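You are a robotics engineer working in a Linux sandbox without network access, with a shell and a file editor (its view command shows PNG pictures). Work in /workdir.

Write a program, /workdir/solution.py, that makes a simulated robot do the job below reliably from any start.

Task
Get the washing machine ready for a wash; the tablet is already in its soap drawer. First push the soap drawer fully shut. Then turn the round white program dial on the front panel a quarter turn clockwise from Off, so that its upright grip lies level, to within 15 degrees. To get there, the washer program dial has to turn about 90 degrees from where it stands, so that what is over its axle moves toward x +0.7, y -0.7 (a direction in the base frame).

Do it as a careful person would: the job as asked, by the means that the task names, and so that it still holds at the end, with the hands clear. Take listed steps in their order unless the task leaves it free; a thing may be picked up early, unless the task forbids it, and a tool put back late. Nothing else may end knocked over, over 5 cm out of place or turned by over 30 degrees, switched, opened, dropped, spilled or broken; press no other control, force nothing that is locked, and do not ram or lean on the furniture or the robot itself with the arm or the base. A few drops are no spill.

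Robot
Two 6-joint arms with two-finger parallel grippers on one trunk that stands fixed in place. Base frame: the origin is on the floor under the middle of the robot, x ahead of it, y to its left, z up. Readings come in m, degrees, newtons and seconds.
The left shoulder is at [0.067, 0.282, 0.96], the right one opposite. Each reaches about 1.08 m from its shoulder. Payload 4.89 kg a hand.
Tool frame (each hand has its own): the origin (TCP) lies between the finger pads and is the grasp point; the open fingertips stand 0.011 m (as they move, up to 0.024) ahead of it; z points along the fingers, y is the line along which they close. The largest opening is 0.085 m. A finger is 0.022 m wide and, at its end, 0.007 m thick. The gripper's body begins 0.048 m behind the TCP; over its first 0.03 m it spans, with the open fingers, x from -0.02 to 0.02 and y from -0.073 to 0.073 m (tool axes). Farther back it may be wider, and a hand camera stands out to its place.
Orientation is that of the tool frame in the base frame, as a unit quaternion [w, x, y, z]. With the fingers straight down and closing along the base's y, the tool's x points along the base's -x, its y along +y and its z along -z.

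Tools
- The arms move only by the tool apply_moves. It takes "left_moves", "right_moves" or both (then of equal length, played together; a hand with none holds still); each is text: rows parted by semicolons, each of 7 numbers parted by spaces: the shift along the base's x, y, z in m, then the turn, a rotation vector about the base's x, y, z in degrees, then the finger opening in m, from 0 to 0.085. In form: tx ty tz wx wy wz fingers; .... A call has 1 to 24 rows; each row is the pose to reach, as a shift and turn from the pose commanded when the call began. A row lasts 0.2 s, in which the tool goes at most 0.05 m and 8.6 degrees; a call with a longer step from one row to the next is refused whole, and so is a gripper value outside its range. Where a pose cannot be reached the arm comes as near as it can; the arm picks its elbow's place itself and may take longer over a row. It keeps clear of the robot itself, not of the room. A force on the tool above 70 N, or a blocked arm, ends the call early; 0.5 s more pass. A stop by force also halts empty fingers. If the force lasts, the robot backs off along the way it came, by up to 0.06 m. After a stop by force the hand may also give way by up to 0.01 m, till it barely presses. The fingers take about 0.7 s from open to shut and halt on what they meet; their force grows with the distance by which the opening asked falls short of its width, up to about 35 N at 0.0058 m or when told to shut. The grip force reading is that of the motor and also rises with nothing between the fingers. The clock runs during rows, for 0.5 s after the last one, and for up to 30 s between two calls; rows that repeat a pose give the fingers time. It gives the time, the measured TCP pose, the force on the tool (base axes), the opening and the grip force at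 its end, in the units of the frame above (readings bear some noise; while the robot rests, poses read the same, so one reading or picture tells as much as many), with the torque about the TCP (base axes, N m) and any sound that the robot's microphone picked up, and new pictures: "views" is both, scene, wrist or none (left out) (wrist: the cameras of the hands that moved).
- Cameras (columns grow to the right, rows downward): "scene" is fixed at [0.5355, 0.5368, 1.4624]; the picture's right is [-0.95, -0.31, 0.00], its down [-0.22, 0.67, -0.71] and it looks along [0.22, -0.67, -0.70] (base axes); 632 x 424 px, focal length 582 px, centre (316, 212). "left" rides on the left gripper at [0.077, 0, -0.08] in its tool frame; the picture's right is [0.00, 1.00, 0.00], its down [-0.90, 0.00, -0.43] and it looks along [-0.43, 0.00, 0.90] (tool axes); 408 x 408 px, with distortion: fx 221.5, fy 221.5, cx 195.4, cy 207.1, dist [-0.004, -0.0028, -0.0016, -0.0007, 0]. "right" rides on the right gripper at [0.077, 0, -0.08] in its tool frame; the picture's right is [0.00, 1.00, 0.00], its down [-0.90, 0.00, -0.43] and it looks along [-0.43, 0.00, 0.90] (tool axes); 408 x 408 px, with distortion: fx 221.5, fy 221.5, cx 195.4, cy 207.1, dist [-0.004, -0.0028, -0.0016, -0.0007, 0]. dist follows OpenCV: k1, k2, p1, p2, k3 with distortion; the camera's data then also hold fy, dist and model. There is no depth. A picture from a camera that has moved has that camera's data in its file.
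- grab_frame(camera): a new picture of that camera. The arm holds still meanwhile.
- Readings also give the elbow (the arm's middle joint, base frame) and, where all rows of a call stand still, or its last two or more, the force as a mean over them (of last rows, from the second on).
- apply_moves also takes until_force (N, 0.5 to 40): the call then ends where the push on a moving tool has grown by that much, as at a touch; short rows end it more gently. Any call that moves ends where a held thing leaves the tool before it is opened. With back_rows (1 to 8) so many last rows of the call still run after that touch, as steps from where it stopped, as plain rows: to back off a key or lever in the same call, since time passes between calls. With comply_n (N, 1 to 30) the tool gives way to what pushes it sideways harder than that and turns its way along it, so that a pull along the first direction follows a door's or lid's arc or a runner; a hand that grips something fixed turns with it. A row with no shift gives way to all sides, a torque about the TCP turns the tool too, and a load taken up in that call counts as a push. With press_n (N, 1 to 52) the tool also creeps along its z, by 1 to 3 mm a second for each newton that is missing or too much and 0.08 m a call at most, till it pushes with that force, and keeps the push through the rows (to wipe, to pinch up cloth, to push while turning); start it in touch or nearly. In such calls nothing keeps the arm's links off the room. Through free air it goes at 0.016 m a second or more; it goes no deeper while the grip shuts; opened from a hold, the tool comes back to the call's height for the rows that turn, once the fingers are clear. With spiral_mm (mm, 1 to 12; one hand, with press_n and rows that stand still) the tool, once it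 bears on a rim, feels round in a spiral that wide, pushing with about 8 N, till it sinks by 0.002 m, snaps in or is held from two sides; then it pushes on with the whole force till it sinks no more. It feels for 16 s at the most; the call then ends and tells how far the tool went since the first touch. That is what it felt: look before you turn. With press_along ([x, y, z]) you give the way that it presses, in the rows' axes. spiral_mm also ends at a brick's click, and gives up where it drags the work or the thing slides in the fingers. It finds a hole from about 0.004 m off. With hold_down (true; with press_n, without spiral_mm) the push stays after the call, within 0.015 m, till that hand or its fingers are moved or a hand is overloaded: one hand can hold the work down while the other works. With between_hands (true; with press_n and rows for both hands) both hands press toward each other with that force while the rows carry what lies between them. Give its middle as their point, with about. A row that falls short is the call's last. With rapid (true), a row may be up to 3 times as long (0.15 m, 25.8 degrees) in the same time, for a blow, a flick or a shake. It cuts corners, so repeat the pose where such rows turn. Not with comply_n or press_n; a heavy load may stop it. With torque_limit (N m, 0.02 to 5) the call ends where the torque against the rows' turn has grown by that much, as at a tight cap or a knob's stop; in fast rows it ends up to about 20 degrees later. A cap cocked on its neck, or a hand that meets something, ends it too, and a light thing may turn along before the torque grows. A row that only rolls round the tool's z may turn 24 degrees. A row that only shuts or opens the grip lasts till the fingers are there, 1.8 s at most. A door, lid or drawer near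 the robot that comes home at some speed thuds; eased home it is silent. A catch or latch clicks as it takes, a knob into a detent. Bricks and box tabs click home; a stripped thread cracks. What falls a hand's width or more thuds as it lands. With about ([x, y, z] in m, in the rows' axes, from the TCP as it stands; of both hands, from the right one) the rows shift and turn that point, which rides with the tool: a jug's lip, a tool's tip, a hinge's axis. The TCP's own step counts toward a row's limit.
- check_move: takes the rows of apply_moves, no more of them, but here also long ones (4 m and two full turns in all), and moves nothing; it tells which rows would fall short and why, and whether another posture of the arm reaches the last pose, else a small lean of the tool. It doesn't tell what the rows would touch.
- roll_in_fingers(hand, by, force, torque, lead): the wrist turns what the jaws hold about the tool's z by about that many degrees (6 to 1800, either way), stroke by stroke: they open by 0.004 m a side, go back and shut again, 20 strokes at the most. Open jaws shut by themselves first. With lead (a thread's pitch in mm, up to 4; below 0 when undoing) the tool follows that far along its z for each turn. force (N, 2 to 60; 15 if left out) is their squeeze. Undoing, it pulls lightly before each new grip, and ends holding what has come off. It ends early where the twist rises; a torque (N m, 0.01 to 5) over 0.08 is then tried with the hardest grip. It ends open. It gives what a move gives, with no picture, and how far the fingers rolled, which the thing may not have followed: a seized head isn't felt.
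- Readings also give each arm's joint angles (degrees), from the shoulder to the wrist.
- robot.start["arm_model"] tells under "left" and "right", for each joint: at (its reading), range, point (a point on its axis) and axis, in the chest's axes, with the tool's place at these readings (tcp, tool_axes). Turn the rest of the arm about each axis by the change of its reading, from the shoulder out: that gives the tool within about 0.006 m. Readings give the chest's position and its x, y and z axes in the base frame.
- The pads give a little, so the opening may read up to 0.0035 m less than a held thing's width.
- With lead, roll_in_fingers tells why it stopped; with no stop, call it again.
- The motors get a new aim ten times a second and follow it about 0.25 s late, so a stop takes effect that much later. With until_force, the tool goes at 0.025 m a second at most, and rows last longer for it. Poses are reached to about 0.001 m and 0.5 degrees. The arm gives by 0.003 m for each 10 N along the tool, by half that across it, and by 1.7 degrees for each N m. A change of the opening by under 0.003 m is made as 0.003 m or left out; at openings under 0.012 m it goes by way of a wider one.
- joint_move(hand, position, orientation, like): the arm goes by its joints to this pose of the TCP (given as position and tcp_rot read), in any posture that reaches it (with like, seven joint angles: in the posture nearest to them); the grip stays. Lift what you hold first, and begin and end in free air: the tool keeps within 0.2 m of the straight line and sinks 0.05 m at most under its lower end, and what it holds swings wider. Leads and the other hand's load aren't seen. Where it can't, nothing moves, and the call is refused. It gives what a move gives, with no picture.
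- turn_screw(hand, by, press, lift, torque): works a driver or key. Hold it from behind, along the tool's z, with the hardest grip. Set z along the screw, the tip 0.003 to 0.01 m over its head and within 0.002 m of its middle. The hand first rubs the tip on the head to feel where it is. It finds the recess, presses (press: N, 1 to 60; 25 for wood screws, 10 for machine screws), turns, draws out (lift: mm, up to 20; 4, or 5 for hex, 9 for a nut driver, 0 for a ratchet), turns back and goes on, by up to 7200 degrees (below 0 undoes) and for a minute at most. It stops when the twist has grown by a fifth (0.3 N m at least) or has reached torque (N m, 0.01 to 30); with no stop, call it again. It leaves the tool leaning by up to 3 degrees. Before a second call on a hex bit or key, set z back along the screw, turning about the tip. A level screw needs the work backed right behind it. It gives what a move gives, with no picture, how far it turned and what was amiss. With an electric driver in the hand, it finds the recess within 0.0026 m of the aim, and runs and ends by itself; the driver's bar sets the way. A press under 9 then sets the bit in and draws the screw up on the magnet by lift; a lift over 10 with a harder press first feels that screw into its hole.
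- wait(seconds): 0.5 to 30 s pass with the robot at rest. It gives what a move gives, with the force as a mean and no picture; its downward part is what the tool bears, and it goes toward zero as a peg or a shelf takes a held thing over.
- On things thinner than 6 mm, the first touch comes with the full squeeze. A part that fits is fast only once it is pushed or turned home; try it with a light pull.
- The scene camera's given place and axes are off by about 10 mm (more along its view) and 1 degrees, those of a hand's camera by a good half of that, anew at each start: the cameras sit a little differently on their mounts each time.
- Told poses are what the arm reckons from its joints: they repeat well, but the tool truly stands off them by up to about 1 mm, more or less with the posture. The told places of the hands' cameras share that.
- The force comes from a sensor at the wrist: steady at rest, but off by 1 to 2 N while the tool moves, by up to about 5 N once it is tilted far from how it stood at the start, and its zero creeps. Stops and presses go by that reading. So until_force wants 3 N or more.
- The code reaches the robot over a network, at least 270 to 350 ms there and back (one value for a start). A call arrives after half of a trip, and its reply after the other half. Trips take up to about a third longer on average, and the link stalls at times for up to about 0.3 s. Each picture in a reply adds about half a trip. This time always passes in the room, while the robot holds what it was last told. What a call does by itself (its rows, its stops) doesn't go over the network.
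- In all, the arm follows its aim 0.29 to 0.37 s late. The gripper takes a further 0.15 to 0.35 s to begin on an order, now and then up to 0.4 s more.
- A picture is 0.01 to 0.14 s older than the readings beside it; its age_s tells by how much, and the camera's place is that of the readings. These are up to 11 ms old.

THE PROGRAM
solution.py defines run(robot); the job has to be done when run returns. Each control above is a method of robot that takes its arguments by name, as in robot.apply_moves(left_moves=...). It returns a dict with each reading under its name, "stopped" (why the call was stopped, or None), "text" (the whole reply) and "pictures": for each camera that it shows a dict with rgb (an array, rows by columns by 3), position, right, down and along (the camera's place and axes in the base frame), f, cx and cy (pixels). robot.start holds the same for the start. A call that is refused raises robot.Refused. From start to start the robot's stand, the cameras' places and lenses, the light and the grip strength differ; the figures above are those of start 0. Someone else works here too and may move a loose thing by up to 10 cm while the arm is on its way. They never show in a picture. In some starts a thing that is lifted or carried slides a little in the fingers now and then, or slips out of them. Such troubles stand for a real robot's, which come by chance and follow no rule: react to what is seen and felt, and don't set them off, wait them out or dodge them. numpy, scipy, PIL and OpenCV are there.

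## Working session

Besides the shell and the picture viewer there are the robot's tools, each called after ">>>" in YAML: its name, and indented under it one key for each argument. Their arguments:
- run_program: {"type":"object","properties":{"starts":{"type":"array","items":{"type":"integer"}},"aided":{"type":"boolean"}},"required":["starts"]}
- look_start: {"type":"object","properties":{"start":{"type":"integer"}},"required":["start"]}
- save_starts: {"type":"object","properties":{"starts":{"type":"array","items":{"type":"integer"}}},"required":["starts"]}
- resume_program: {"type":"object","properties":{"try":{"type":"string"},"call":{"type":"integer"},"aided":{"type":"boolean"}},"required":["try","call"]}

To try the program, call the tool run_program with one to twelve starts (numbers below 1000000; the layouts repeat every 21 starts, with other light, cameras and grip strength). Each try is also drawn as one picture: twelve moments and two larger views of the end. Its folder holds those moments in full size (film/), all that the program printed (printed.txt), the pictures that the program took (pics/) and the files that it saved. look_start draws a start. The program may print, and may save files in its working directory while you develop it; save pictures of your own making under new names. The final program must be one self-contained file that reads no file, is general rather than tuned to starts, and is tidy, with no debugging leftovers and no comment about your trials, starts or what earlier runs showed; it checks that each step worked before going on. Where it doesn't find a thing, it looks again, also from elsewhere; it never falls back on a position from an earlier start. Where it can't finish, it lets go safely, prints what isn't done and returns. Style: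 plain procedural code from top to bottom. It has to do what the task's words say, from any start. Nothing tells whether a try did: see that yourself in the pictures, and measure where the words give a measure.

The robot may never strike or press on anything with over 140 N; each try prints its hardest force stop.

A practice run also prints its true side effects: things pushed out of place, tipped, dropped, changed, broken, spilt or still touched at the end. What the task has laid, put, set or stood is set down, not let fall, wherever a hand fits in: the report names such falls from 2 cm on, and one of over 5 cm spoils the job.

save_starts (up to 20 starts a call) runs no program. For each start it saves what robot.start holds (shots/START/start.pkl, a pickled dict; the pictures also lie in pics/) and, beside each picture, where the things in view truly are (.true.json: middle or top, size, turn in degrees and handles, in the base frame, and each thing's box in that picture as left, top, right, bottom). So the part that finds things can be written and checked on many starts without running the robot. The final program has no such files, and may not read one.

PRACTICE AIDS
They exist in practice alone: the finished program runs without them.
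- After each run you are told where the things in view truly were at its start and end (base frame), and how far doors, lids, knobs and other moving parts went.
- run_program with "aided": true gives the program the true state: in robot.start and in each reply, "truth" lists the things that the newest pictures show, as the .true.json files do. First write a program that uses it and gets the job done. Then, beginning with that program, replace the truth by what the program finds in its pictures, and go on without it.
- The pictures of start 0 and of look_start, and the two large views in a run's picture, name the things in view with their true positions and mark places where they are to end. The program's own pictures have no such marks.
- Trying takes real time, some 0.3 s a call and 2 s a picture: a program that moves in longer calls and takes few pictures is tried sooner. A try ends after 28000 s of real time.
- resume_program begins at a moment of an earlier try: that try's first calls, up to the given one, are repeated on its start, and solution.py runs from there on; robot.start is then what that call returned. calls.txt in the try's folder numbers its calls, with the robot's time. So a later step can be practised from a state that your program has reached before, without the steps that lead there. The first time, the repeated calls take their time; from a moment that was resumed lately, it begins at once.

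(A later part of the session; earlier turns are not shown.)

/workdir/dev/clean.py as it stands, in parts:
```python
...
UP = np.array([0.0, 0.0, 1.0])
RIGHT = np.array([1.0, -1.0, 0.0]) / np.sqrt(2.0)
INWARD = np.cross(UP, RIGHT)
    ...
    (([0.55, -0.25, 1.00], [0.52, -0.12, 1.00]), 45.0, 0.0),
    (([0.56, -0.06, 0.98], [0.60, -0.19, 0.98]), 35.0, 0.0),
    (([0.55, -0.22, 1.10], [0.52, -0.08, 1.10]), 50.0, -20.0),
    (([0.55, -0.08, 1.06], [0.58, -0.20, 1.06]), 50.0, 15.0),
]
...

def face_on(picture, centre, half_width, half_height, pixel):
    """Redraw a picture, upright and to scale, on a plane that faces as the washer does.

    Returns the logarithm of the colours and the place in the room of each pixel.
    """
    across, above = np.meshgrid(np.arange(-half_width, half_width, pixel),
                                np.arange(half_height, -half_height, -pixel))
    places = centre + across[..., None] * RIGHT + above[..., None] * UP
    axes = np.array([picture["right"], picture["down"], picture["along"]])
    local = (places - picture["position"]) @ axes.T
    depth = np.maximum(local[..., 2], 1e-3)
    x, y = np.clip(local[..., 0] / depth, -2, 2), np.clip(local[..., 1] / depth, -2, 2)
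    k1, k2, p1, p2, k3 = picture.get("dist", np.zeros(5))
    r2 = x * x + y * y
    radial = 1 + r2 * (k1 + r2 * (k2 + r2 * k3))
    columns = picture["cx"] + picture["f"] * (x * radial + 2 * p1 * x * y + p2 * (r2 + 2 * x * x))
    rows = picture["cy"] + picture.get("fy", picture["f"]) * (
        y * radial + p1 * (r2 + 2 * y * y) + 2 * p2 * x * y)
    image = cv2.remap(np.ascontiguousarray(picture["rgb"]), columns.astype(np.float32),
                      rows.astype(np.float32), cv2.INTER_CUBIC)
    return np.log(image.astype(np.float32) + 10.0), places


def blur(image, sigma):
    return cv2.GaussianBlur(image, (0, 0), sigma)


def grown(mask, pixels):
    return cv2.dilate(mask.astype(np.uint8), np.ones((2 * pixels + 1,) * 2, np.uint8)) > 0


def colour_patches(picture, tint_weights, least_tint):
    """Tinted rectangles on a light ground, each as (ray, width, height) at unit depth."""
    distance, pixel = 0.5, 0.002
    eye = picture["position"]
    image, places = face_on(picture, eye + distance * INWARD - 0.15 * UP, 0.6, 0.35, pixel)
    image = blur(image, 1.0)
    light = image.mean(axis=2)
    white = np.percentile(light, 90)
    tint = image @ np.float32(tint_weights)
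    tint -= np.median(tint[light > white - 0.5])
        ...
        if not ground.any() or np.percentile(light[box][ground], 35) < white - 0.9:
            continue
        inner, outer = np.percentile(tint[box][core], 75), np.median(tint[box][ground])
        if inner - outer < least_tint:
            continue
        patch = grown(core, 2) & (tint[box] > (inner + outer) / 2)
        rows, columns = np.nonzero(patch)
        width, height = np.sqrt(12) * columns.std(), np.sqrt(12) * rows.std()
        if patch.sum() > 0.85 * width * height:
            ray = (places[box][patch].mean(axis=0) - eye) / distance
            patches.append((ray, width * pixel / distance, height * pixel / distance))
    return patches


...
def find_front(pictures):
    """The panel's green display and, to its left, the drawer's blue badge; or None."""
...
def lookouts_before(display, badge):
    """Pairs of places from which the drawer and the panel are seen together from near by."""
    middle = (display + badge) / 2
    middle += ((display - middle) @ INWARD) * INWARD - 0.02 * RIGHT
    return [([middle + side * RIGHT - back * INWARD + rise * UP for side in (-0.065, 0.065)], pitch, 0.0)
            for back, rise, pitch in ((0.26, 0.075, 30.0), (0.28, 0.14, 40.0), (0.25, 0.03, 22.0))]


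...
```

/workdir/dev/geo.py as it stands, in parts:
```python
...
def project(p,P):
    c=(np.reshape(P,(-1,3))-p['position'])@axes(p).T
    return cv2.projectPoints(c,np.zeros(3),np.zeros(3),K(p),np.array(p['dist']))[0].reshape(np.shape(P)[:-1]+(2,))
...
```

>>> run_program:
  starts: [0,1,2]
  aided: true

```text
start 0: the program ran to its end; ended at 159 s after 58 calls; force stops 0; side effects: none; picture: runs/008_start0/film.png
truly, at the start (base frame, m): soap drawer middle [0.626, 0.125, 0.812], slid to 0.1 (shut 0.0, open 0.17); washer program dial middle [0.769, 0.023, 0.82], turned to 0.0 degrees (shut 0.0, open 300.0); single door key middle [0.505, 0.416, 0.911], turned -75.0 degrees; yellow lighter trigger middle [0.501, 0.488, 0.916], slid to -0.0 (shut 0.0, open 0.004); yellow lighter middle [0.518, 0.518, 0.916], turned -107.0 degrees; laundry tablet middle [0.668, 0.167, 0.797], turned -45.0 degrees; teal cleaning cloth middle [0.618, 0.604, 0.927], its own corners [[0.67, 0.622, 0.913], [0.617, 0.484, 0.935], [0.551, 0.486, 0.913], [0.554, 0.714, 0.913]], 39% lying open; house key bunch middle [0.801, 0.149, 0.906], turned -104.0 degrees; washer power button middle [0.863, -0.065, 0.792], slid to -0.0 (shut 0.0, open 0.003); washer start button middle [0.923, -0.125, 0.792], slid to -0.0 (shut 0.0, open 0.003); right kitchen drawer middle [0.498, 0.649, 0.775], slid to 0.0 (shut 0.0, open 0.38); takeaway tub middle [0.923, 0.456, 0.977], turned 35.0 degrees; takeaway tub lid middle [0.923, 0.456, 0.951], turned 35.0 degrees; takeaway tub middle [0.923, 0.456, 0.925], turned 35.0 degrees; bicycle key bunch middle [0.919, 0.023, 0.906], turned -170.0 degrees
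truly, at the end (base frame, m): soap drawer middle [0.697, 0.196, 0.812], slid to -0.0 (shut 0.0, open 0.17); washer program dial middle [0.769, 0.023, 0.82], turned to 90.2 degrees (shut 0.0, open 300.0); single door key middle [0.505, 0.416, 0.911], turned -75.0 degrees; washer power button middle [0.863, -0.065, 0.792], slid to -0.0 (shut 0.0, open 0.003); yellow lighter trigger middle [0.501, 0.488, 0.916], slid to -0.0 (shut 0.0, open 0.004); washer start button middle [0.923, -0.125, 0.792], slid to -0.0 (shut 0.0, open 0.003); yellow lighter middle [0.518, 0.518, 0.916], turned -107.0 degrees; bicycle key bunch middle [0.919, 0.023, 0.906], turned -170.0 degrees; laundry tablet middle [0.738, 0.238, 0.797], turned -45.0 degrees; teal cleaning cloth middle [0.618, 0.604, 0.927], its own corners [[0.67, 0.622, 0.913], [0.617, 0.484, 0.935], [0.551, 0.486, 0.913], [0.554, 0.714, 0.913]], 39% lying open; house key bunch middle [0.801, 0.149, 0.906], turned -104.0 degrees; washing machine door middle [0.743, 0.026, 0.513], turned to 0.0 degrees (shut 0.0, open 115.0); right kitchen drawer middle [0.498, 0.649, 0.775], slid to 0.0 (shut 0.0, open 0.38); takeaway tub middle [0.923, 0.456, 0.977], turned 35.0 degrees; takeaway tub lid middle [0.923, 0.456, 0.951], turned 35.0 degrees; takeaway tub middle [0.923, 0.456, 0.925], turned 35.0 degrees
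truly, parts that move: soap drawer slides from 0 (shut) to 170 (open) mm: 100 at the start, -0 to 100 on the way, -0 at the end; washer program dial turns from 0 (shut) to 300 (open) degrees: 0 at the start, 0 to 90.2 on the way, 90.2 at the end; yellow lighter trigger slides from 0 (shut) to 4 (open) mm: -0 at the start, -0 to -0 on the way, -0 at the end; washer power button slides from 0 (shut) to 3 (open) mm: -0 at the start, -0 to -0 on the way, -0 at the end; washer start button slides from 0 (shut) to 3 (open) mm: -0 at the start, -0 to -0 on the way, -0 at the end; right kitchen drawer slides from 0 (shut) to 380 (open) mm: 0 at the start, 0 to 0 on the way, 0 at the end; brown hall door turns from 0 (shut) to 92 (open) degrees: 0 at the start, 0 to 0 on the way, 0 at the end; washing machine door turns from 0 (shut) to 115 (open) degrees: 0 at the start, 0 to 0 on the way, 0 at the end
.838]), array([0.643, 0.046, 0.857]), np.float64(0.097))
front 4 (array([ 0.949, -0.051,  0.811]), array([0.64 , 0.051, 0.859]), np.float64(0.1458))
10 29.6 stopped in row 16 (right hand): the force on the tool changed by as much as was asked; the commanded pose now lies on the row's line, as far along as the tool got click [-3.4 -4.3  0.2]
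front 5 (array([ 0.902, -0.081,  0.844]), array([0.711, 0.119, 0.861]), np.float64(-0.0061))
front 6 (array([ 0.907, -0.079,  0.841]), array([0.712, 0.12 , 0.86 ]), np.float64(-0.0028))
front 7 (array([ 0.901, -0.082,  0.846]), array([0.71 , 0.117, 0.864]), np.float64(-0.0053))
19 52.5 stopped in row 8 (right hand): the force on the tool changed by as much as was asked; the commanded pose now lies on the row's line, as far along as the tool got None [-3.6 -4.7  0.2]
front 8 (array([ 0.904, -0.08 ,  0.844]), array([0.711, 0.118, 0.862]), np.float64(-0.0039))
dial 1 (array([0.7706, 0.0203, 0.8254]), np.float32(0.8))
dial 2 (array([0.7716, 0.0193, 0.8251]), np.float32(0.6))
dial 3 (array([0.7704, 0.0205, 0.8264]), np.float32(-0.7))
dial 4 (array([0.7749, 0.0161, 0.8156]), np.float32(-0.9))
dial 5 (array([0.7714, 0.0195, 0.8273]), np.float32(-0.3))
dial 6 (array([0.7625, 0.0285, 0.823 ]), np.float32(0.1))
dial 7 (array([0.7622, 0.0287, 0.8218]), np.float32(-0.2))
dial 8 (array([0.7696, 0.0214, 0.8273]), np.float32(-0.9))
dial 9 (array([0.7752, 0.0157, 0.8202]), np.float32(-0.3))
dial 10 (array([0.7753, 0.0157, 0.8171]), np.float32(-0.9))
dial 11 (array([0.7704, 0.0206, 0.8279]), np.float32(-0.2))
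dial 12 (array([0.763 , 0.028 , 0.8242]), np.float32(0.3))
36 101.4 stopped in row 13 (right hand): the force on the tool changed by as much as was asked; the commanded pose now lies on the row's line, as far along as the tool got None [-2.8 -4.2 -0.3]
dial 13 (array([0.7747, 0.0163, 0.8149]), np.float32(49.5))
dial 14 (array([0.7711, 0.0199, 0.8274]), np.float32(50.7))
dial 15 (array([0.7648, 0.0261, 0.827 ]), np.float32(50.0))
dial 16 (array([0.7747, 0.0163, 0.815 ]), np.float32(49.5))
dial 17 (array([0.771 , 0.0199, 0.8273]), np.float32(50.6))
dial 18 (array([0.7627, 0.0282, 0.8232]), np.float32(50.7))
49 141.6 stopped in row 13 (right hand): the force on the tool changed by as much as was asked; the commanded pose now lies on the row's line, as far along as the tool got None [-3.1 -4.8 -0.1]
dial 19 (array([0.7742, 0.0168, 0.8152]), np.float32(90.2))
Done: the soap drawer is shut and the dial's grip is 90 degrees from upright.

start 1: the program ran to its end; ended at 162 s after 58 calls; force stops 0; side effects: none; picture: runs/008_start1/film.png
truly, at the start (base frame, m): soap drawer middle [0.732, 0.16, 0.812], slid to 0.1 (shut 0.0, open 0.17); washer program dial middle [0.876, 0.058, 0.82], turned to 0.0 degrees (shut 0.0, open 300.0); single door key middle [0.611, 0.452, 0.911], turned -75.0 degrees; yellow lighter trigger middle [0.607, 0.524, 0.916], slid to -0.0 (shut 0.0, open 0.004); yellow lighter middle [0.624, 0.553, 0.916], turned -107.0 degrees; teal cleaning cloth middle [0.724, 0.64, 0.927], its own corners [[0.776, 0.657, 0.913], [0.723, 0.519, 0.935], [0.657, 0.521, 0.913], [0.66, 0.75, 0.913]], 39% lying open; laundry tablet middle [0.774, 0.202, 0.797], turned -45.0 degrees; house key bunch middle [0.907, 0.184, 0.906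], turned -104.0 degrees; takeaway tub lid middle [1.029, 0.491, 0.951], turned 35.0 degrees; takeaway tub middle [1.029, 0.491, 0.925], turned 35.0 degrees; right kitchen drawer middle [0.604, 0.684, 0.775], slid to 0.0 (shut 0.0, open 0.38); brown hall door middle [0.724, -0.604, 1.159], turned to 0.0 degrees (shut 0.0, open 92.0); washer power button middle [0.969, -0.03, 0.792], slid to -0.0 (shut 0.0, open 0.003); shed key bunch middle [1.082, 0.24, 0.926], turned -129.0 degrees; hardback housekeeping book middle [1.071, 0.251, 0.91], turned 35.0 degrees
truly, at the end (base frame, m): soap drawer middle [0.803, 0.231, 0.812], slid to -0.0 (shut 0.0, open 0.17); washer program dial middle [0.876, 0.058, 0.82], turned to 89.8 degrees (shut 0.0, open 300.0); single door key middle [0.611, 0.452, 0.911], turned -75.0 degrees; yellow lighter trigger middle [0.607, 0.524, 0.916], slid to -0.0 (shut 0.0, open 0.004); yellow lighter middle [0.624, 0.553, 0.916], turned -107.0 degrees; washer power button middle [0.969, -0.03, 0.792], slid to -0.0 (shut 0.0, open 0.003); washer start button middle [1.029, -0.09, 0.792], slid to -0.0 (shut 0.0, open 0.003); teal cleaning cloth middle [0.724, 0.64, 0.927], its own corners [[0.776, 0.657, 0.913], [0.723, 0.519, 0.935], [0.657, 0.521, 0.913], [0.66, 0.75, 0.913]], 39% lying open; laundry tablet middle [0.844, 0.273, 0.797], turned -45.0 degrees; bicycle key bunch middle [1.025, 0.058, 0.906], turned -170.0 degrees; house key bunch middle [0.907, 0.184, 0.906], turned -104.0 degrees; washing machine door middle [0.849, 0.061, 0.513], turned to 0.0 degrees (shut 0.0, open 115.0); takeaway tub middle [1.029, 0.491, 0.977], turned 35.0 degrees; takeaway tub lid middle [1.029, 0.491, 0.951], turned 35.0 degrees; takeaway tub middle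 [1.029, 0.491, 0.925], turned 35.0 degrees; right kitchen drawer middle [0.604, 0.684, 0.775], slid to 0.0 (shut 0.0, open 0.38)
truly, parts that move: soap drawer slides from 0 (shut) to 170 (open) mm: 100 at the start, -0 to 100 on the way, -0 at the end; washer program dial turns from 0 (shut) to 300 (open) degrees: 0 at the start, 0 to 89.8 on the way, 89.8 at the end; yellow lighter trigger slides from 0 (shut) to 4 (open) mm: -0 at the start, -0 to -0 on the way, -0 at the end; right kitchen drawer slides from 0 (shut) to 380 (open) mm: 0 at the start, 0 to 0 on the way, 0 at the end; brown hall door turns from 0 (shut) to 92 (open) degrees: 0 at the start, 0 to 0 on the way, 0 at the end; washer power button slides from 0 (shut) to 3 (open) mm: -0 at the start, -0 to -0 on the way, -0 at the end; washing machine tap turns from 0 (shut) to 90 (open) degrees: 90 at the start, 90 to 90 on the way, 90 at the end; washing machine door turns from 0 (shut) to 115 (open) degrees: 0 at the start, 0 to 0 on the way, 0 at the end
0.831]), array([0.73 , 0.078, 0.853]), np.float64(0.0974))
front 4 (array([ 1.084, -0.01 ,  0.785]), array([0.733, 0.074, 0.852]), np.float64(0.1885))
10 30.3 stopped in row 15 (right hand): the force on the tool changed by as much as was asked; the commanded pose now lies on the row's line, as far along as the tool got click [-1.  -1.7  1.6]
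front 5 (array([ 0.994, -0.052,  0.833]), array([0.803, 0.147, 0.852]), np.float64(-0.0058))
front 6 (array([ 0.996, -0.052,  0.833]), array([0.802, 0.145, 0.853]), np.float64(-0.0032))
front 7 (array([ 1.008, -0.044,  0.834]), array([0.804, 0.148, 0.852]), np.float64(0.0091))
19 53.8 stopped in row 9 (right hand): the force on the tool changed by as much as was asked; the commanded pose now lies on the row's line, as far along as the tool got None [-1.4 -1.6  1.4]
front 8 (array([ 0.995, -0.052,  0.832]), array([0.803, 0.146, 0.852]), np.float64(-0.0041))
dial 1 (array([0.8628, 0.0477, 0.8142]), np.float32(0.1))
dial 2 (array([0.8634, 0.0472, 0.8128]), np.float32(-0.2))
dial 3 (array([0.862 , 0.0486, 0.8151]), np.float32(-0.7))
dial 4 (array([0.8596, 0.0509, 0.8214]), np.float32(0.8))
dial 5 (array([0.8629, 0.0477, 0.8119]), np.float32(-0.4))
dial 6 (array([0.8703, 0.0403, 0.8162]), np.float32(-0.1))
dial 7 (array([0.8707, 0.0399, 0.8171]), np.float32(0.4))
dial 8 (array([0.8645, 0.046 , 0.8114]), np.float32(0.3))
dial 9 (array([0.8592, 0.0514, 0.8177]), np.float32(0.4))
dial 10 (array([0.8597, 0.0509, 0.8204]), np.float32(-0.6))
dial 11 (array([0.8641, 0.0465, 0.8114]), np.float32(-0.4))
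dial 12 (array([0.8696, 0.041 , 0.8152]), np.float32(-0.1))
36 104.0 stopped in row 17 (right hand): the force on the tool changed by as much as was asked; the commanded pose now lies on the row's line, as far along as the tool got None [-1.1 -0.8  1.6]
dial 13 (array([0.8599, 0.0507, 0.8224]), np.float32(50.2))
dial 14 (array([0.8628, 0.0477, 0.8118]), np.float32(50.8))
dial 15 (array([0.8681, 0.0425, 0.8124]), np.float32(50.0))
dial 16 (array([0.8599, 0.0507, 0.8224]), np.float32(49.9))
dial 17 (array([0.863 , 0.0475, 0.812 ]), np.float32(51.2))
dial 18 (array([0.8699, 0.0406, 0.8156]), np.float32(50.2))
49 146.0 stopped in row 18 (right hand): the force on the tool changed by as much as was asked; the commanded pose now lies on the row's line, as far along as the tool got None [-2.7 -2.   0.4]
dial 19 (array([0.8602, 0.0504, 0.8228]), np.float32(90.8))
Done: the soap drawer is shut and the dial's grip is 91 degrees from upright.

start 2: the program ran to its end; ended at 25 s after 11 calls; force stops 0; side effects: none; picture: runs/008_start2/film.png
truly, at the start (base frame, m): soap drawer middle [0.697, 0.125, 0.812], slid to 0.1 (shut 0.0, open 0.17); washer program dial middle [0.84, 0.023, 0.82], turned to 0.0 degrees (shut 0.0, open 300.0); single door key middle [0.575, 0.416, 0.911], turned -75.0 degrees; house key bunch middle [0.872, 0.149, 0.906], turned -104.0 degrees; laundry tablet middle [0.738, 0.167, 0.797], turned -45.0 degrees; brown hall door middle [0.688, -0.64, 1.159], turned to 0.0 degrees (shut 0.0, open 92.0); bicycle key bunch middle [0.99, 0.023, 0.906], turned -170.0 degrees
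truly, at the end (base frame, m): soap drawer middle [0.697, 0.125, 0.812], slid to 0.1 (shut 0.0, open 0.17); washer program dial middle [0.84, 0.023, 0.82], turned to 0.0 degrees (shut 0.0, open 300.0); single door key middle [0.575, 0.416, 0.911], turned -75.0 degrees; house key bunch middle [0.872, 0.149, 0.906], turned -104.0 degrees; laundry tablet middle [0.738, 0.167, 0.797], turned -45.0 degrees; yellow lighter middle [0.588, 0.518, 0.916], turned -107.0 degrees; brown hall door middle [0.688, -0.64, 1.159], turned to 0.0 degrees (shut 0.0, open 92.0); teal cleaning cloth middle [0.688, 0.604, 0.927], its own corners [[0.74, 0.622, 0.913], [0.687, 0.484, 0.935], [0.622, 0.486, 0.913], [0.625, 0.714, 0.913]], 39% lying open; bicycle key bunch middle [0.99, 0.023, 0.906], turned -170.0 degrees
truly, parts that move: soap drawer slides from 0 (shut) to 170 (open) mm: 100 at the start, 100 to 100 on the way, 100 at the end; washer program dial turns from 0 (shut) to 300 (open) degrees: 0 at the start, 0 to 0 on the way, 0 at the end; brown hall door turns from 0 (shut) to 92 (open) degrees: 0 at the start, 0 to 0 on the way, 0 at the end; washer power button slides from 0 (shut) to 3 (open) mm: -0 at the start, -0 to -0 on the way, -0 at the end; washer start button slides from 0 (shut) to 3 (open) mm: -0 at the start, -0 to -0 on the way, -0 at the end
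front 1 (array([ 0.957, -0.096,  0.842]), array([0.691, 0.031, 0.863]), np.float64(0.0986))
front 2 (array([ 0.97 , -0.089,  0.835]), array([0.69 , 0.031, 0.858]), np.float64(0.1125))
front 3 (array([ 0.957, -0.09 ,  0.843]), array([0.688, 0.038, 0.864]), np.float64(0.0999))
front 4 None
Not done: shutting the soap drawer and turning the program dial; the washer's panel and soap drawer were not found.
```

```bash
cd /workdir && ls runs/008_start2/pics runs/008_start1/pics | head -60; cat runs/008_start0/printed.txt | head -5; cat runs/008_start1/printed.txt | head -5
python3 - <<'EOF'
import glob
from PIL import Image
rows=[]
for s in (0,1,2):
    fs=sorted(glob.glob(f'runs/008_start{s}/pics/*_right.png'))
    fs=[f for f in fs if not f.split('/')[-1].startswith('000')][:8]
    rows.append(fs)
W=Image.new('RGB',(4*408,6*408//2*1+0))
W=Image.new('RGB',(4*408,3*408))
for i,fs in enumerate(rows):
    for j,f in enumerate([fs[2],fs[3],fs[6],fs[7]]):
        W.paste(Image.open(f),(j*408,i*408))
W.save('dev/look4.png')
EOF
```

```text
runs/008_start1/pics:
000_left.json
000_left.png
000_right.json
000_right.png
000_scene.json
000_scene.png
001_right.json
001_right.png
002_right.json
002_right.png
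003_right.json
003_right.png
005_right.json
005_right.png
006_right.json
006_right.png
007_right.json
007_right.png
009_right.json
009_right.png
010_right.json
010_right.png
016_right.json
016_right.png
017_right.json
017_right.png
019_right.json
019_right.png
020_right.json
020_right.png
021_right.json
021_right.png
023_right.json
023_right.png
029_right.json
029_right.png
030_right.json
030_right.png
031_right.json
031_right.png
033_right.json
033_right.png
034_right.json
034_right.png
035_right.json
035_right.png
037_right.json
037_right.png
038_right.json
038_right.png
040_right.json
040_right.png
041_right.json
041_right.png
043_right.json
043_right.png
044_right.json
044_right.png
046_right.json
front 1 (array([ 0.906, -0.079,  0.842]), array([0.642, 0.048, 0.859]), np.float64(0.0969))
front 2 (array([ 0.907, -0.08 ,  0.843]), array([0.642, 0.05 , 0.86 ]), np.float64(0.0955))
front 3 (array([ 0.908, -0.082,  0.838]), array([0.643, 0.046, 0.857]), np.float64(0.097))
front 4 (array([ 0.949, -0.051,  0.811]), array([0.64 , 0.051, 0.859]), np.float64(0.1458))
10 29.6 stopped in row 16 (right hand): the force on the tool changed by as much as was asked; the commanded pose now lies on the row's line, as far along as the tool got click [-3.4 -4.3  0.2]
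front 1 (array([ 0.997, -0.052,  0.831]), array([0.732, 0.076, 0.852]), np.float64(0.0971))
front 2 (array([ 0.991, -0.053,  0.833]), array([0.729, 0.073, 0.853]), np.float64(0.0958))
front 3 (array([ 0.996, -0.05 ,  0.831]), array([0.73 , 0.078, 0.853]), np.float64(0.0974))
front 4 (array([ 1.084, -0.01 ,  0.785]), array([0.733, 0.074, 0.852]), np.float64(0.1885))
10 30.3 stopped in row 15 (right hand): the force on the tool changed by as much as was asked; the commanded pose now lies on the row's line, as far along as the tool got click [-1.  -1.7  1.6]
```

View /workdir/dev/look4.png

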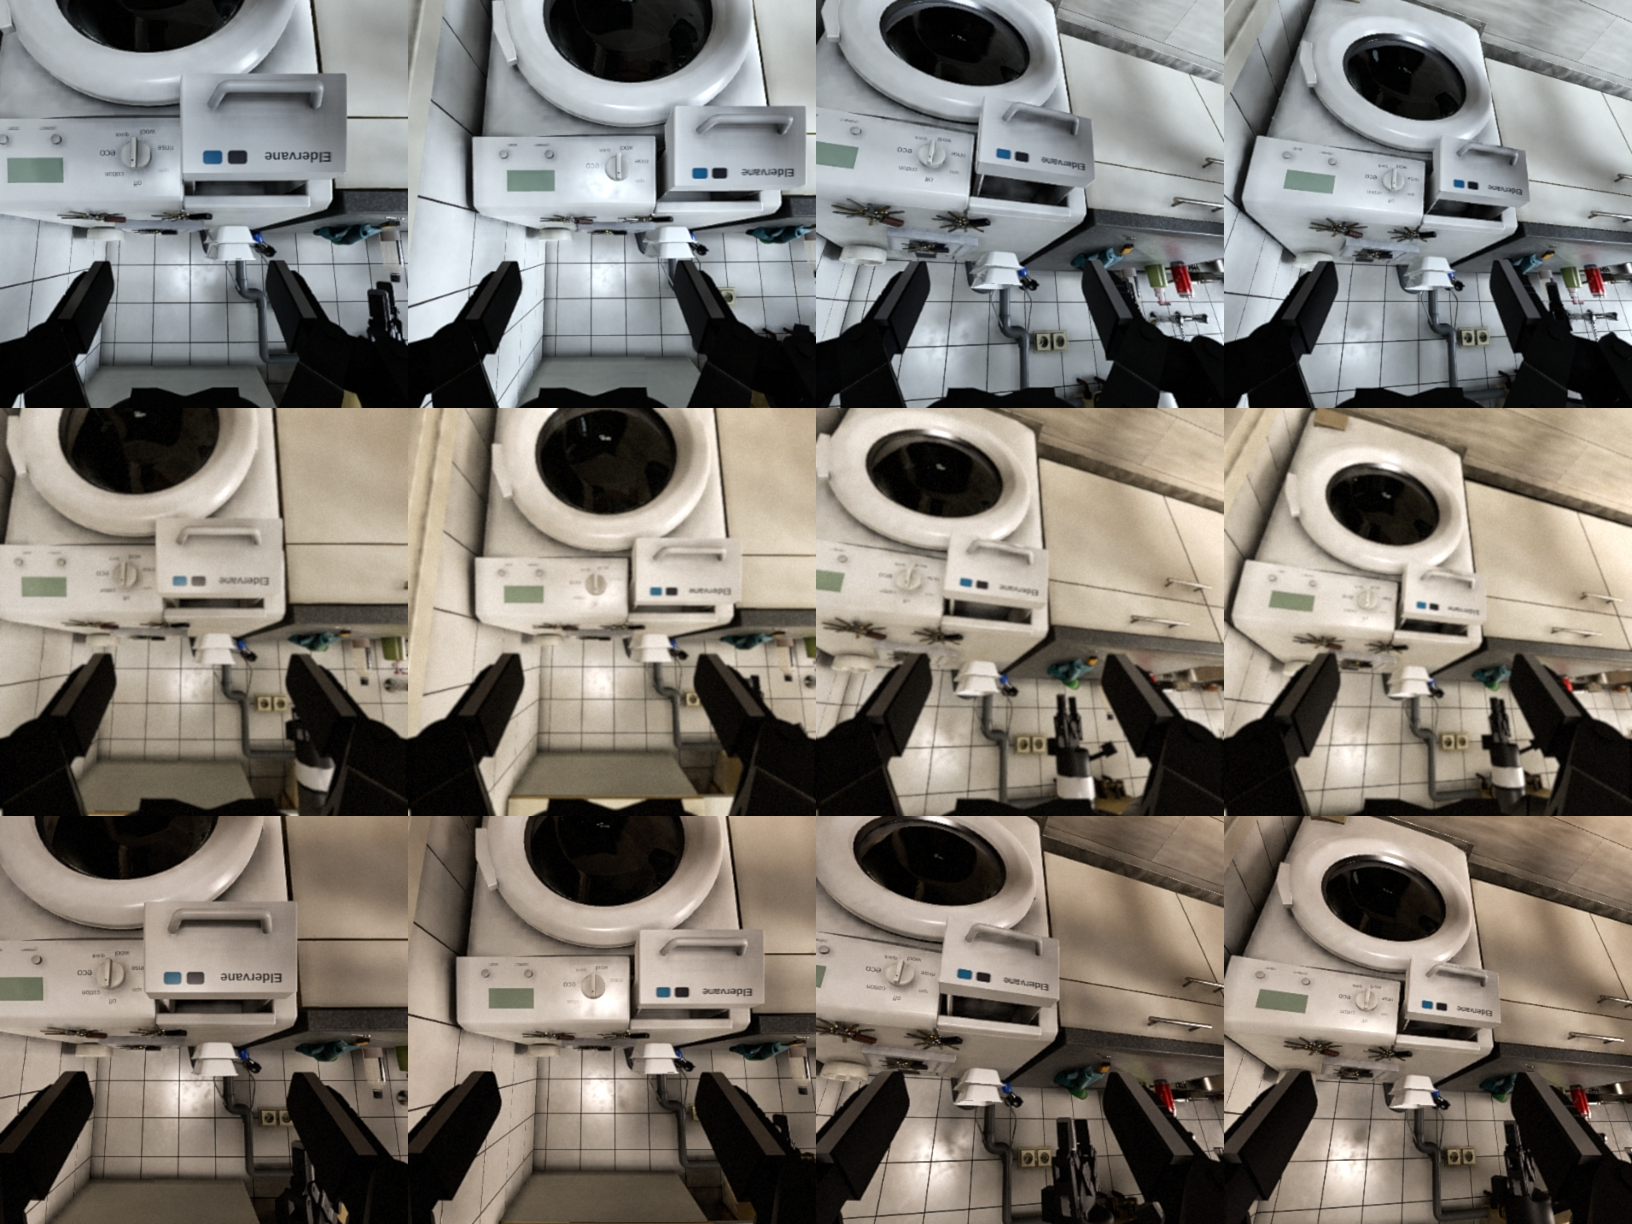

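```bash
cd /workdir && python3 - <<'EOF'
s=open('dev/clean.py').read()
old=s[s.index('def face_on('):s.index('def blur(')]
new='''def project(picture, places):
    """The columns and rows at which a picture shows some places in the room."""
    axes = np.array([picture["right"], picture["down"], picture["along"]])
    local = (places - picture["position"]) @ axes.T
    depth = np.maximum(local[..., 2], 1e-3)
    x, y = np.clip(local[..., 0] / depth, -2, 2), np.clip(local[..., 1] / depth, -2, 2)
    k1, k2, p1, p2, k3 = picture.get("dist", np.zeros(5))
    r2 = x * x + y * y
    radial = 1 + r2 * (k1 + r2 * (k2 + r2 * k3))
    columns = picture["cx"] + picture["f"] * (x * radial + 2 * p1 * x * y + p2 * (r2 + 2 * x * x))
    rows = picture["cy"] + picture.get("fy", picture["f"]) * (
        y * radial + p1 * (r2 + 2 * y * y) + 2 * p2 * x * y)
    return np.float32(columns), np.float32(rows)


def in_frame(picture, places):
    """Whether all these places lie inside the picture."""
    columns, rows = project(picture, places)
    height, width = picture["rgb"].shape[:2]
    return np.all((0 < columns) & (columns < width - 1) & (0 < rows) & (rows < height - 1))


def face_on(picture, centre, half_width, half_height, pixel):
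    """Redraw a picture, upright and to scale, on a plane that faces as the washer does.

    Returns the logarithm of the colours and the place in the room of each pixel.
    """
    across, above = np.meshgrid(np.arange(-half_width, half_width, pixel),
                                np.arange(half_height, -half_height, -pixel))
    places = centre + across[..., None] * RIGHT + above[..., None] * UP
    image = cv2.remap(np.ascontiguousarray(picture["rgb"]), *project(picture, places), cv2.INTER_CUBIC)
    return np.log(image.astype(np.float32) + 10.0), places


'''
s=s.replace(old,new)
s=s.replace('''    """Tinted rectangles on a light ground, each as (ray, width, height) at unit depth."""''','''    """Whole tinted rectangles on a light ground, each as (ray, width, height) at unit depth."""''')
s=s.replace('''        if patch.sum() > 0.85 * width * height:
''','''        if patch.sum() > 0.85 * width * height and in_frame(picture, places[box][grown(patch, 3)]):
''')
open('dev/clean.py','w').write(s)
EOF
cat dev/data.py | head -40; ls runs
cat > dev/t6.py <<'EOF'
import sys, json, glob, numpy as np
sys.path.insert(0,'/workdir/dev')
import clean as C
from PIL import Image
def load(f):
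    d=json.load(open(f[:-4]+'.json'))
    p={k:(np.array(v) if isinstance(v,list) else v) for k,v in d.items()}
    p['rgb']=np.array(Image.open(f).convert('RGB'))
    return p
for run in sorted(glob.glob('/workdir/runs/00[78]_start*')):
    fs=[f for f in sorted(glob.glob(run+'/pics/*_right.png')) if '/000_' not in f]
    n=16 if '008_' in run else 4
    for i in range(0,min(n,len(fs)),2):
        ps=[load(fs[i]),load(fs[i+1])]
        got=C.find_front(ps)
        if got is None: print(run[-13:],i//2,None); continue
        d,b=got
        m=[]
        for p in ps:
            pts=np.array([d+0.045*C.RIGHT,b-0.012*C.RIGHT])
            c,r=C.project(p,pts); m.append(int(min(c.min(),407-c.max(),r.min(),407-r.max())))
        print(run[-13:],i//2,np.round(d,3),np.round(b,3),round((d-b)@C.INWARD,4),m)
EOF
python3 dev/t6.py
```

```text
import pickle,glob,numpy as np,re
def load(pats=('005_*','006_*')):
    D={}
    for pat in pats:
      for f in sorted(glob.glob(f'/workdir/runs/{pat}/log.pkl')):
        L=pickle.load(open(f,'rb'))
        s=int(re.search(r'start(\d+)',f).group(1))
        T={t['name']:t for t in L[0]['truth']}
        D[s]=dict(piv=np.array(T['washer program dial']['pivot']),**{l['tag']:l['pictures']['right'] for l in L if l.get('pictures')})
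    return D
def sheet(ims,n,path):
    import cv2
    ims=[i if i.ndim==3 else np.dstack([i]*3) for i in ims]
    while len(ims)%n: ims.append(ims[0]*0)
    cv2.imwrite(path,np.vstack([np.hstack(ims[i:i+n]) for i in range(0,len(ims),n)])[:,:,::-1])
003_start11
004_start11
005_start0
006_start1
006_start10
006_start14
006_start17
006_start19
006_start2
006_start22
006_start27
006_start3
006_start4
006_start7
006_start8
007_start101
007_start102
007_start103
007_start104
007_start105
007_start106
008_start0
008_start1
008_start2
/007_start101 0 [ 0.968 -0.084  0.842] [0.706 0.045 0.861] 0.0934 [105, 41]
/007_start101 1 [ 0.967 -0.084  0.841] [0.775 0.115 0.862] -0.0051 [36, 95]
/007_start102 0 [ 0.977 -0.079  0.832] [0.711 0.05  0.849] 0.0971 [106, 42]
/007_start102 1 [ 0.973 -0.079  0.835] [0.78  0.117 0.851] -0.0025 [34, 94]
/007_start103 0 [ 0.964 -0.095  0.838] [0.703 0.035 0.853] 0.093 [102, 33]
/007_start103 1 [ 0.965 -0.094  0.835] [0.773 0.107 0.85 ] -0.0063 [37, 96]
/007_start104 0 [ 0.963 -0.073  0.837] [0.698 0.049 0.857] 0.101 [110, 46]
/007_start104 1 [ 0.971 -0.072  0.838] [0.771 0.122 0.857] 0.0039 [36, 96]
/007_start105 0 [ 0.899 -0.084  0.84 ] [0.634 0.042 0.86 ] 0.0985 [118, 49]
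/007_start105 1 [ 0.898 -0.085  0.841] [0.704 0.112 0.86 ] -0.0015 [35, 94]
/007_start106 0 [ 1.009 -0.049  0.843] [0.745 0.081 0.859] 0.0952 [110, 52]
/007_start106 1 [ 1.005 -0.049  0.842] [0.814 0.152 0.86 ] -0.0072 [35, 95]
ns/008_start0 0 [ 0.906 -0.079  0.842] [0.642 0.048 0.859] 0.0969 [118, 51]
ns/008_start0 1 [ 0.907 -0.08   0.843] [0.642 0.05  0.86 ] 0.0955 [7, 98]
ns/008_start0 2 [ 0.908 -0.082  0.838] [0.643 0.046 0.857] 0.097 [88, 110]
ns/008_start0 3 None
ns/008_start0 4 [ 0.902 -0.081  0.844] [0.711 0.119 0.861] -0.0061 [11, 72]
ns/008_start0 5 [ 0.907 -0.079  0.841] [0.712 0.12  0.86 ] -0.0028 [33, 88]
ns/008_start0 6 None
ns/008_start0 7 [ 0.904 -0.08   0.844] [0.711 0.118 0.862] -0.0039 [36, 97]
ns/008_start1 0 [ 0.997 -0.052  0.831] [0.732 0.076 0.852] 0.0971 [113, 54]
ns/008_start1 1 [ 0.991 -0.053  0.833] [0.729 0.073 0.853] 0.0958 [21, 95]
ns/008_start1 2 [ 0.996 -0.05   0.831] [0.73  0.078 0.853] 0.0974 [112, 119]
ns/008_start1 3 None
ns/008_start1 4 None
ns/008_start1 5 [ 0.996 -0.052  0.833] [0.802 0.145 0.853] -0.0032 [21, 63]
ns/008_start1 6 None
ns/008_start1 7 [ 0.995 -0.052  0.832] [0.803 0.146 0.852] -0.0041 [30, 90]
ns/008_start2 0 [ 0.957 -0.096  0.842] [0.691 0.031 0.863] 0.0986 [101, 34]
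ns/008_start2 1 None
ns/008_start2 2 [ 0.957 -0.09   0.843] [0.688 0.038 0.864] 0.0999 [111, 105]
ns/008_start2 3 None
```

```bash
cd /workdir && python3 - <<'EOF'
s=open('dev/clean.py').read()
s=s.replace('(([0.56, -0.06, 0.98], [0.60, -0.19, 0.98]), 35.0, 0.0),','(([0.56, -0.11, 0.98], [0.60, -0.23, 0.98]), 35.0, 0.0),')
s=s.replace('(([0.55, -0.08, 1.06], [0.58, -0.20, 1.06]), 50.0, 15.0),','(([0.54, -0.16, 1.06], [0.57, -0.28, 1.06]), 50.0, 10.0),')
s=s.replace('middle += ((display - middle) @ INWARD) * INWARD - 0.02 * RIGHT','middle += ((display - middle) @ INWARD) * INWARD')
s=s.replace('(0.25, 0.03, 22.0)','(0.27, 0.04, 24.0)')
open('dev/clean.py','w').write(s)
EOF
cat dev/clean.py dev/inject.py > solution.py
```

```text
(no output)
```

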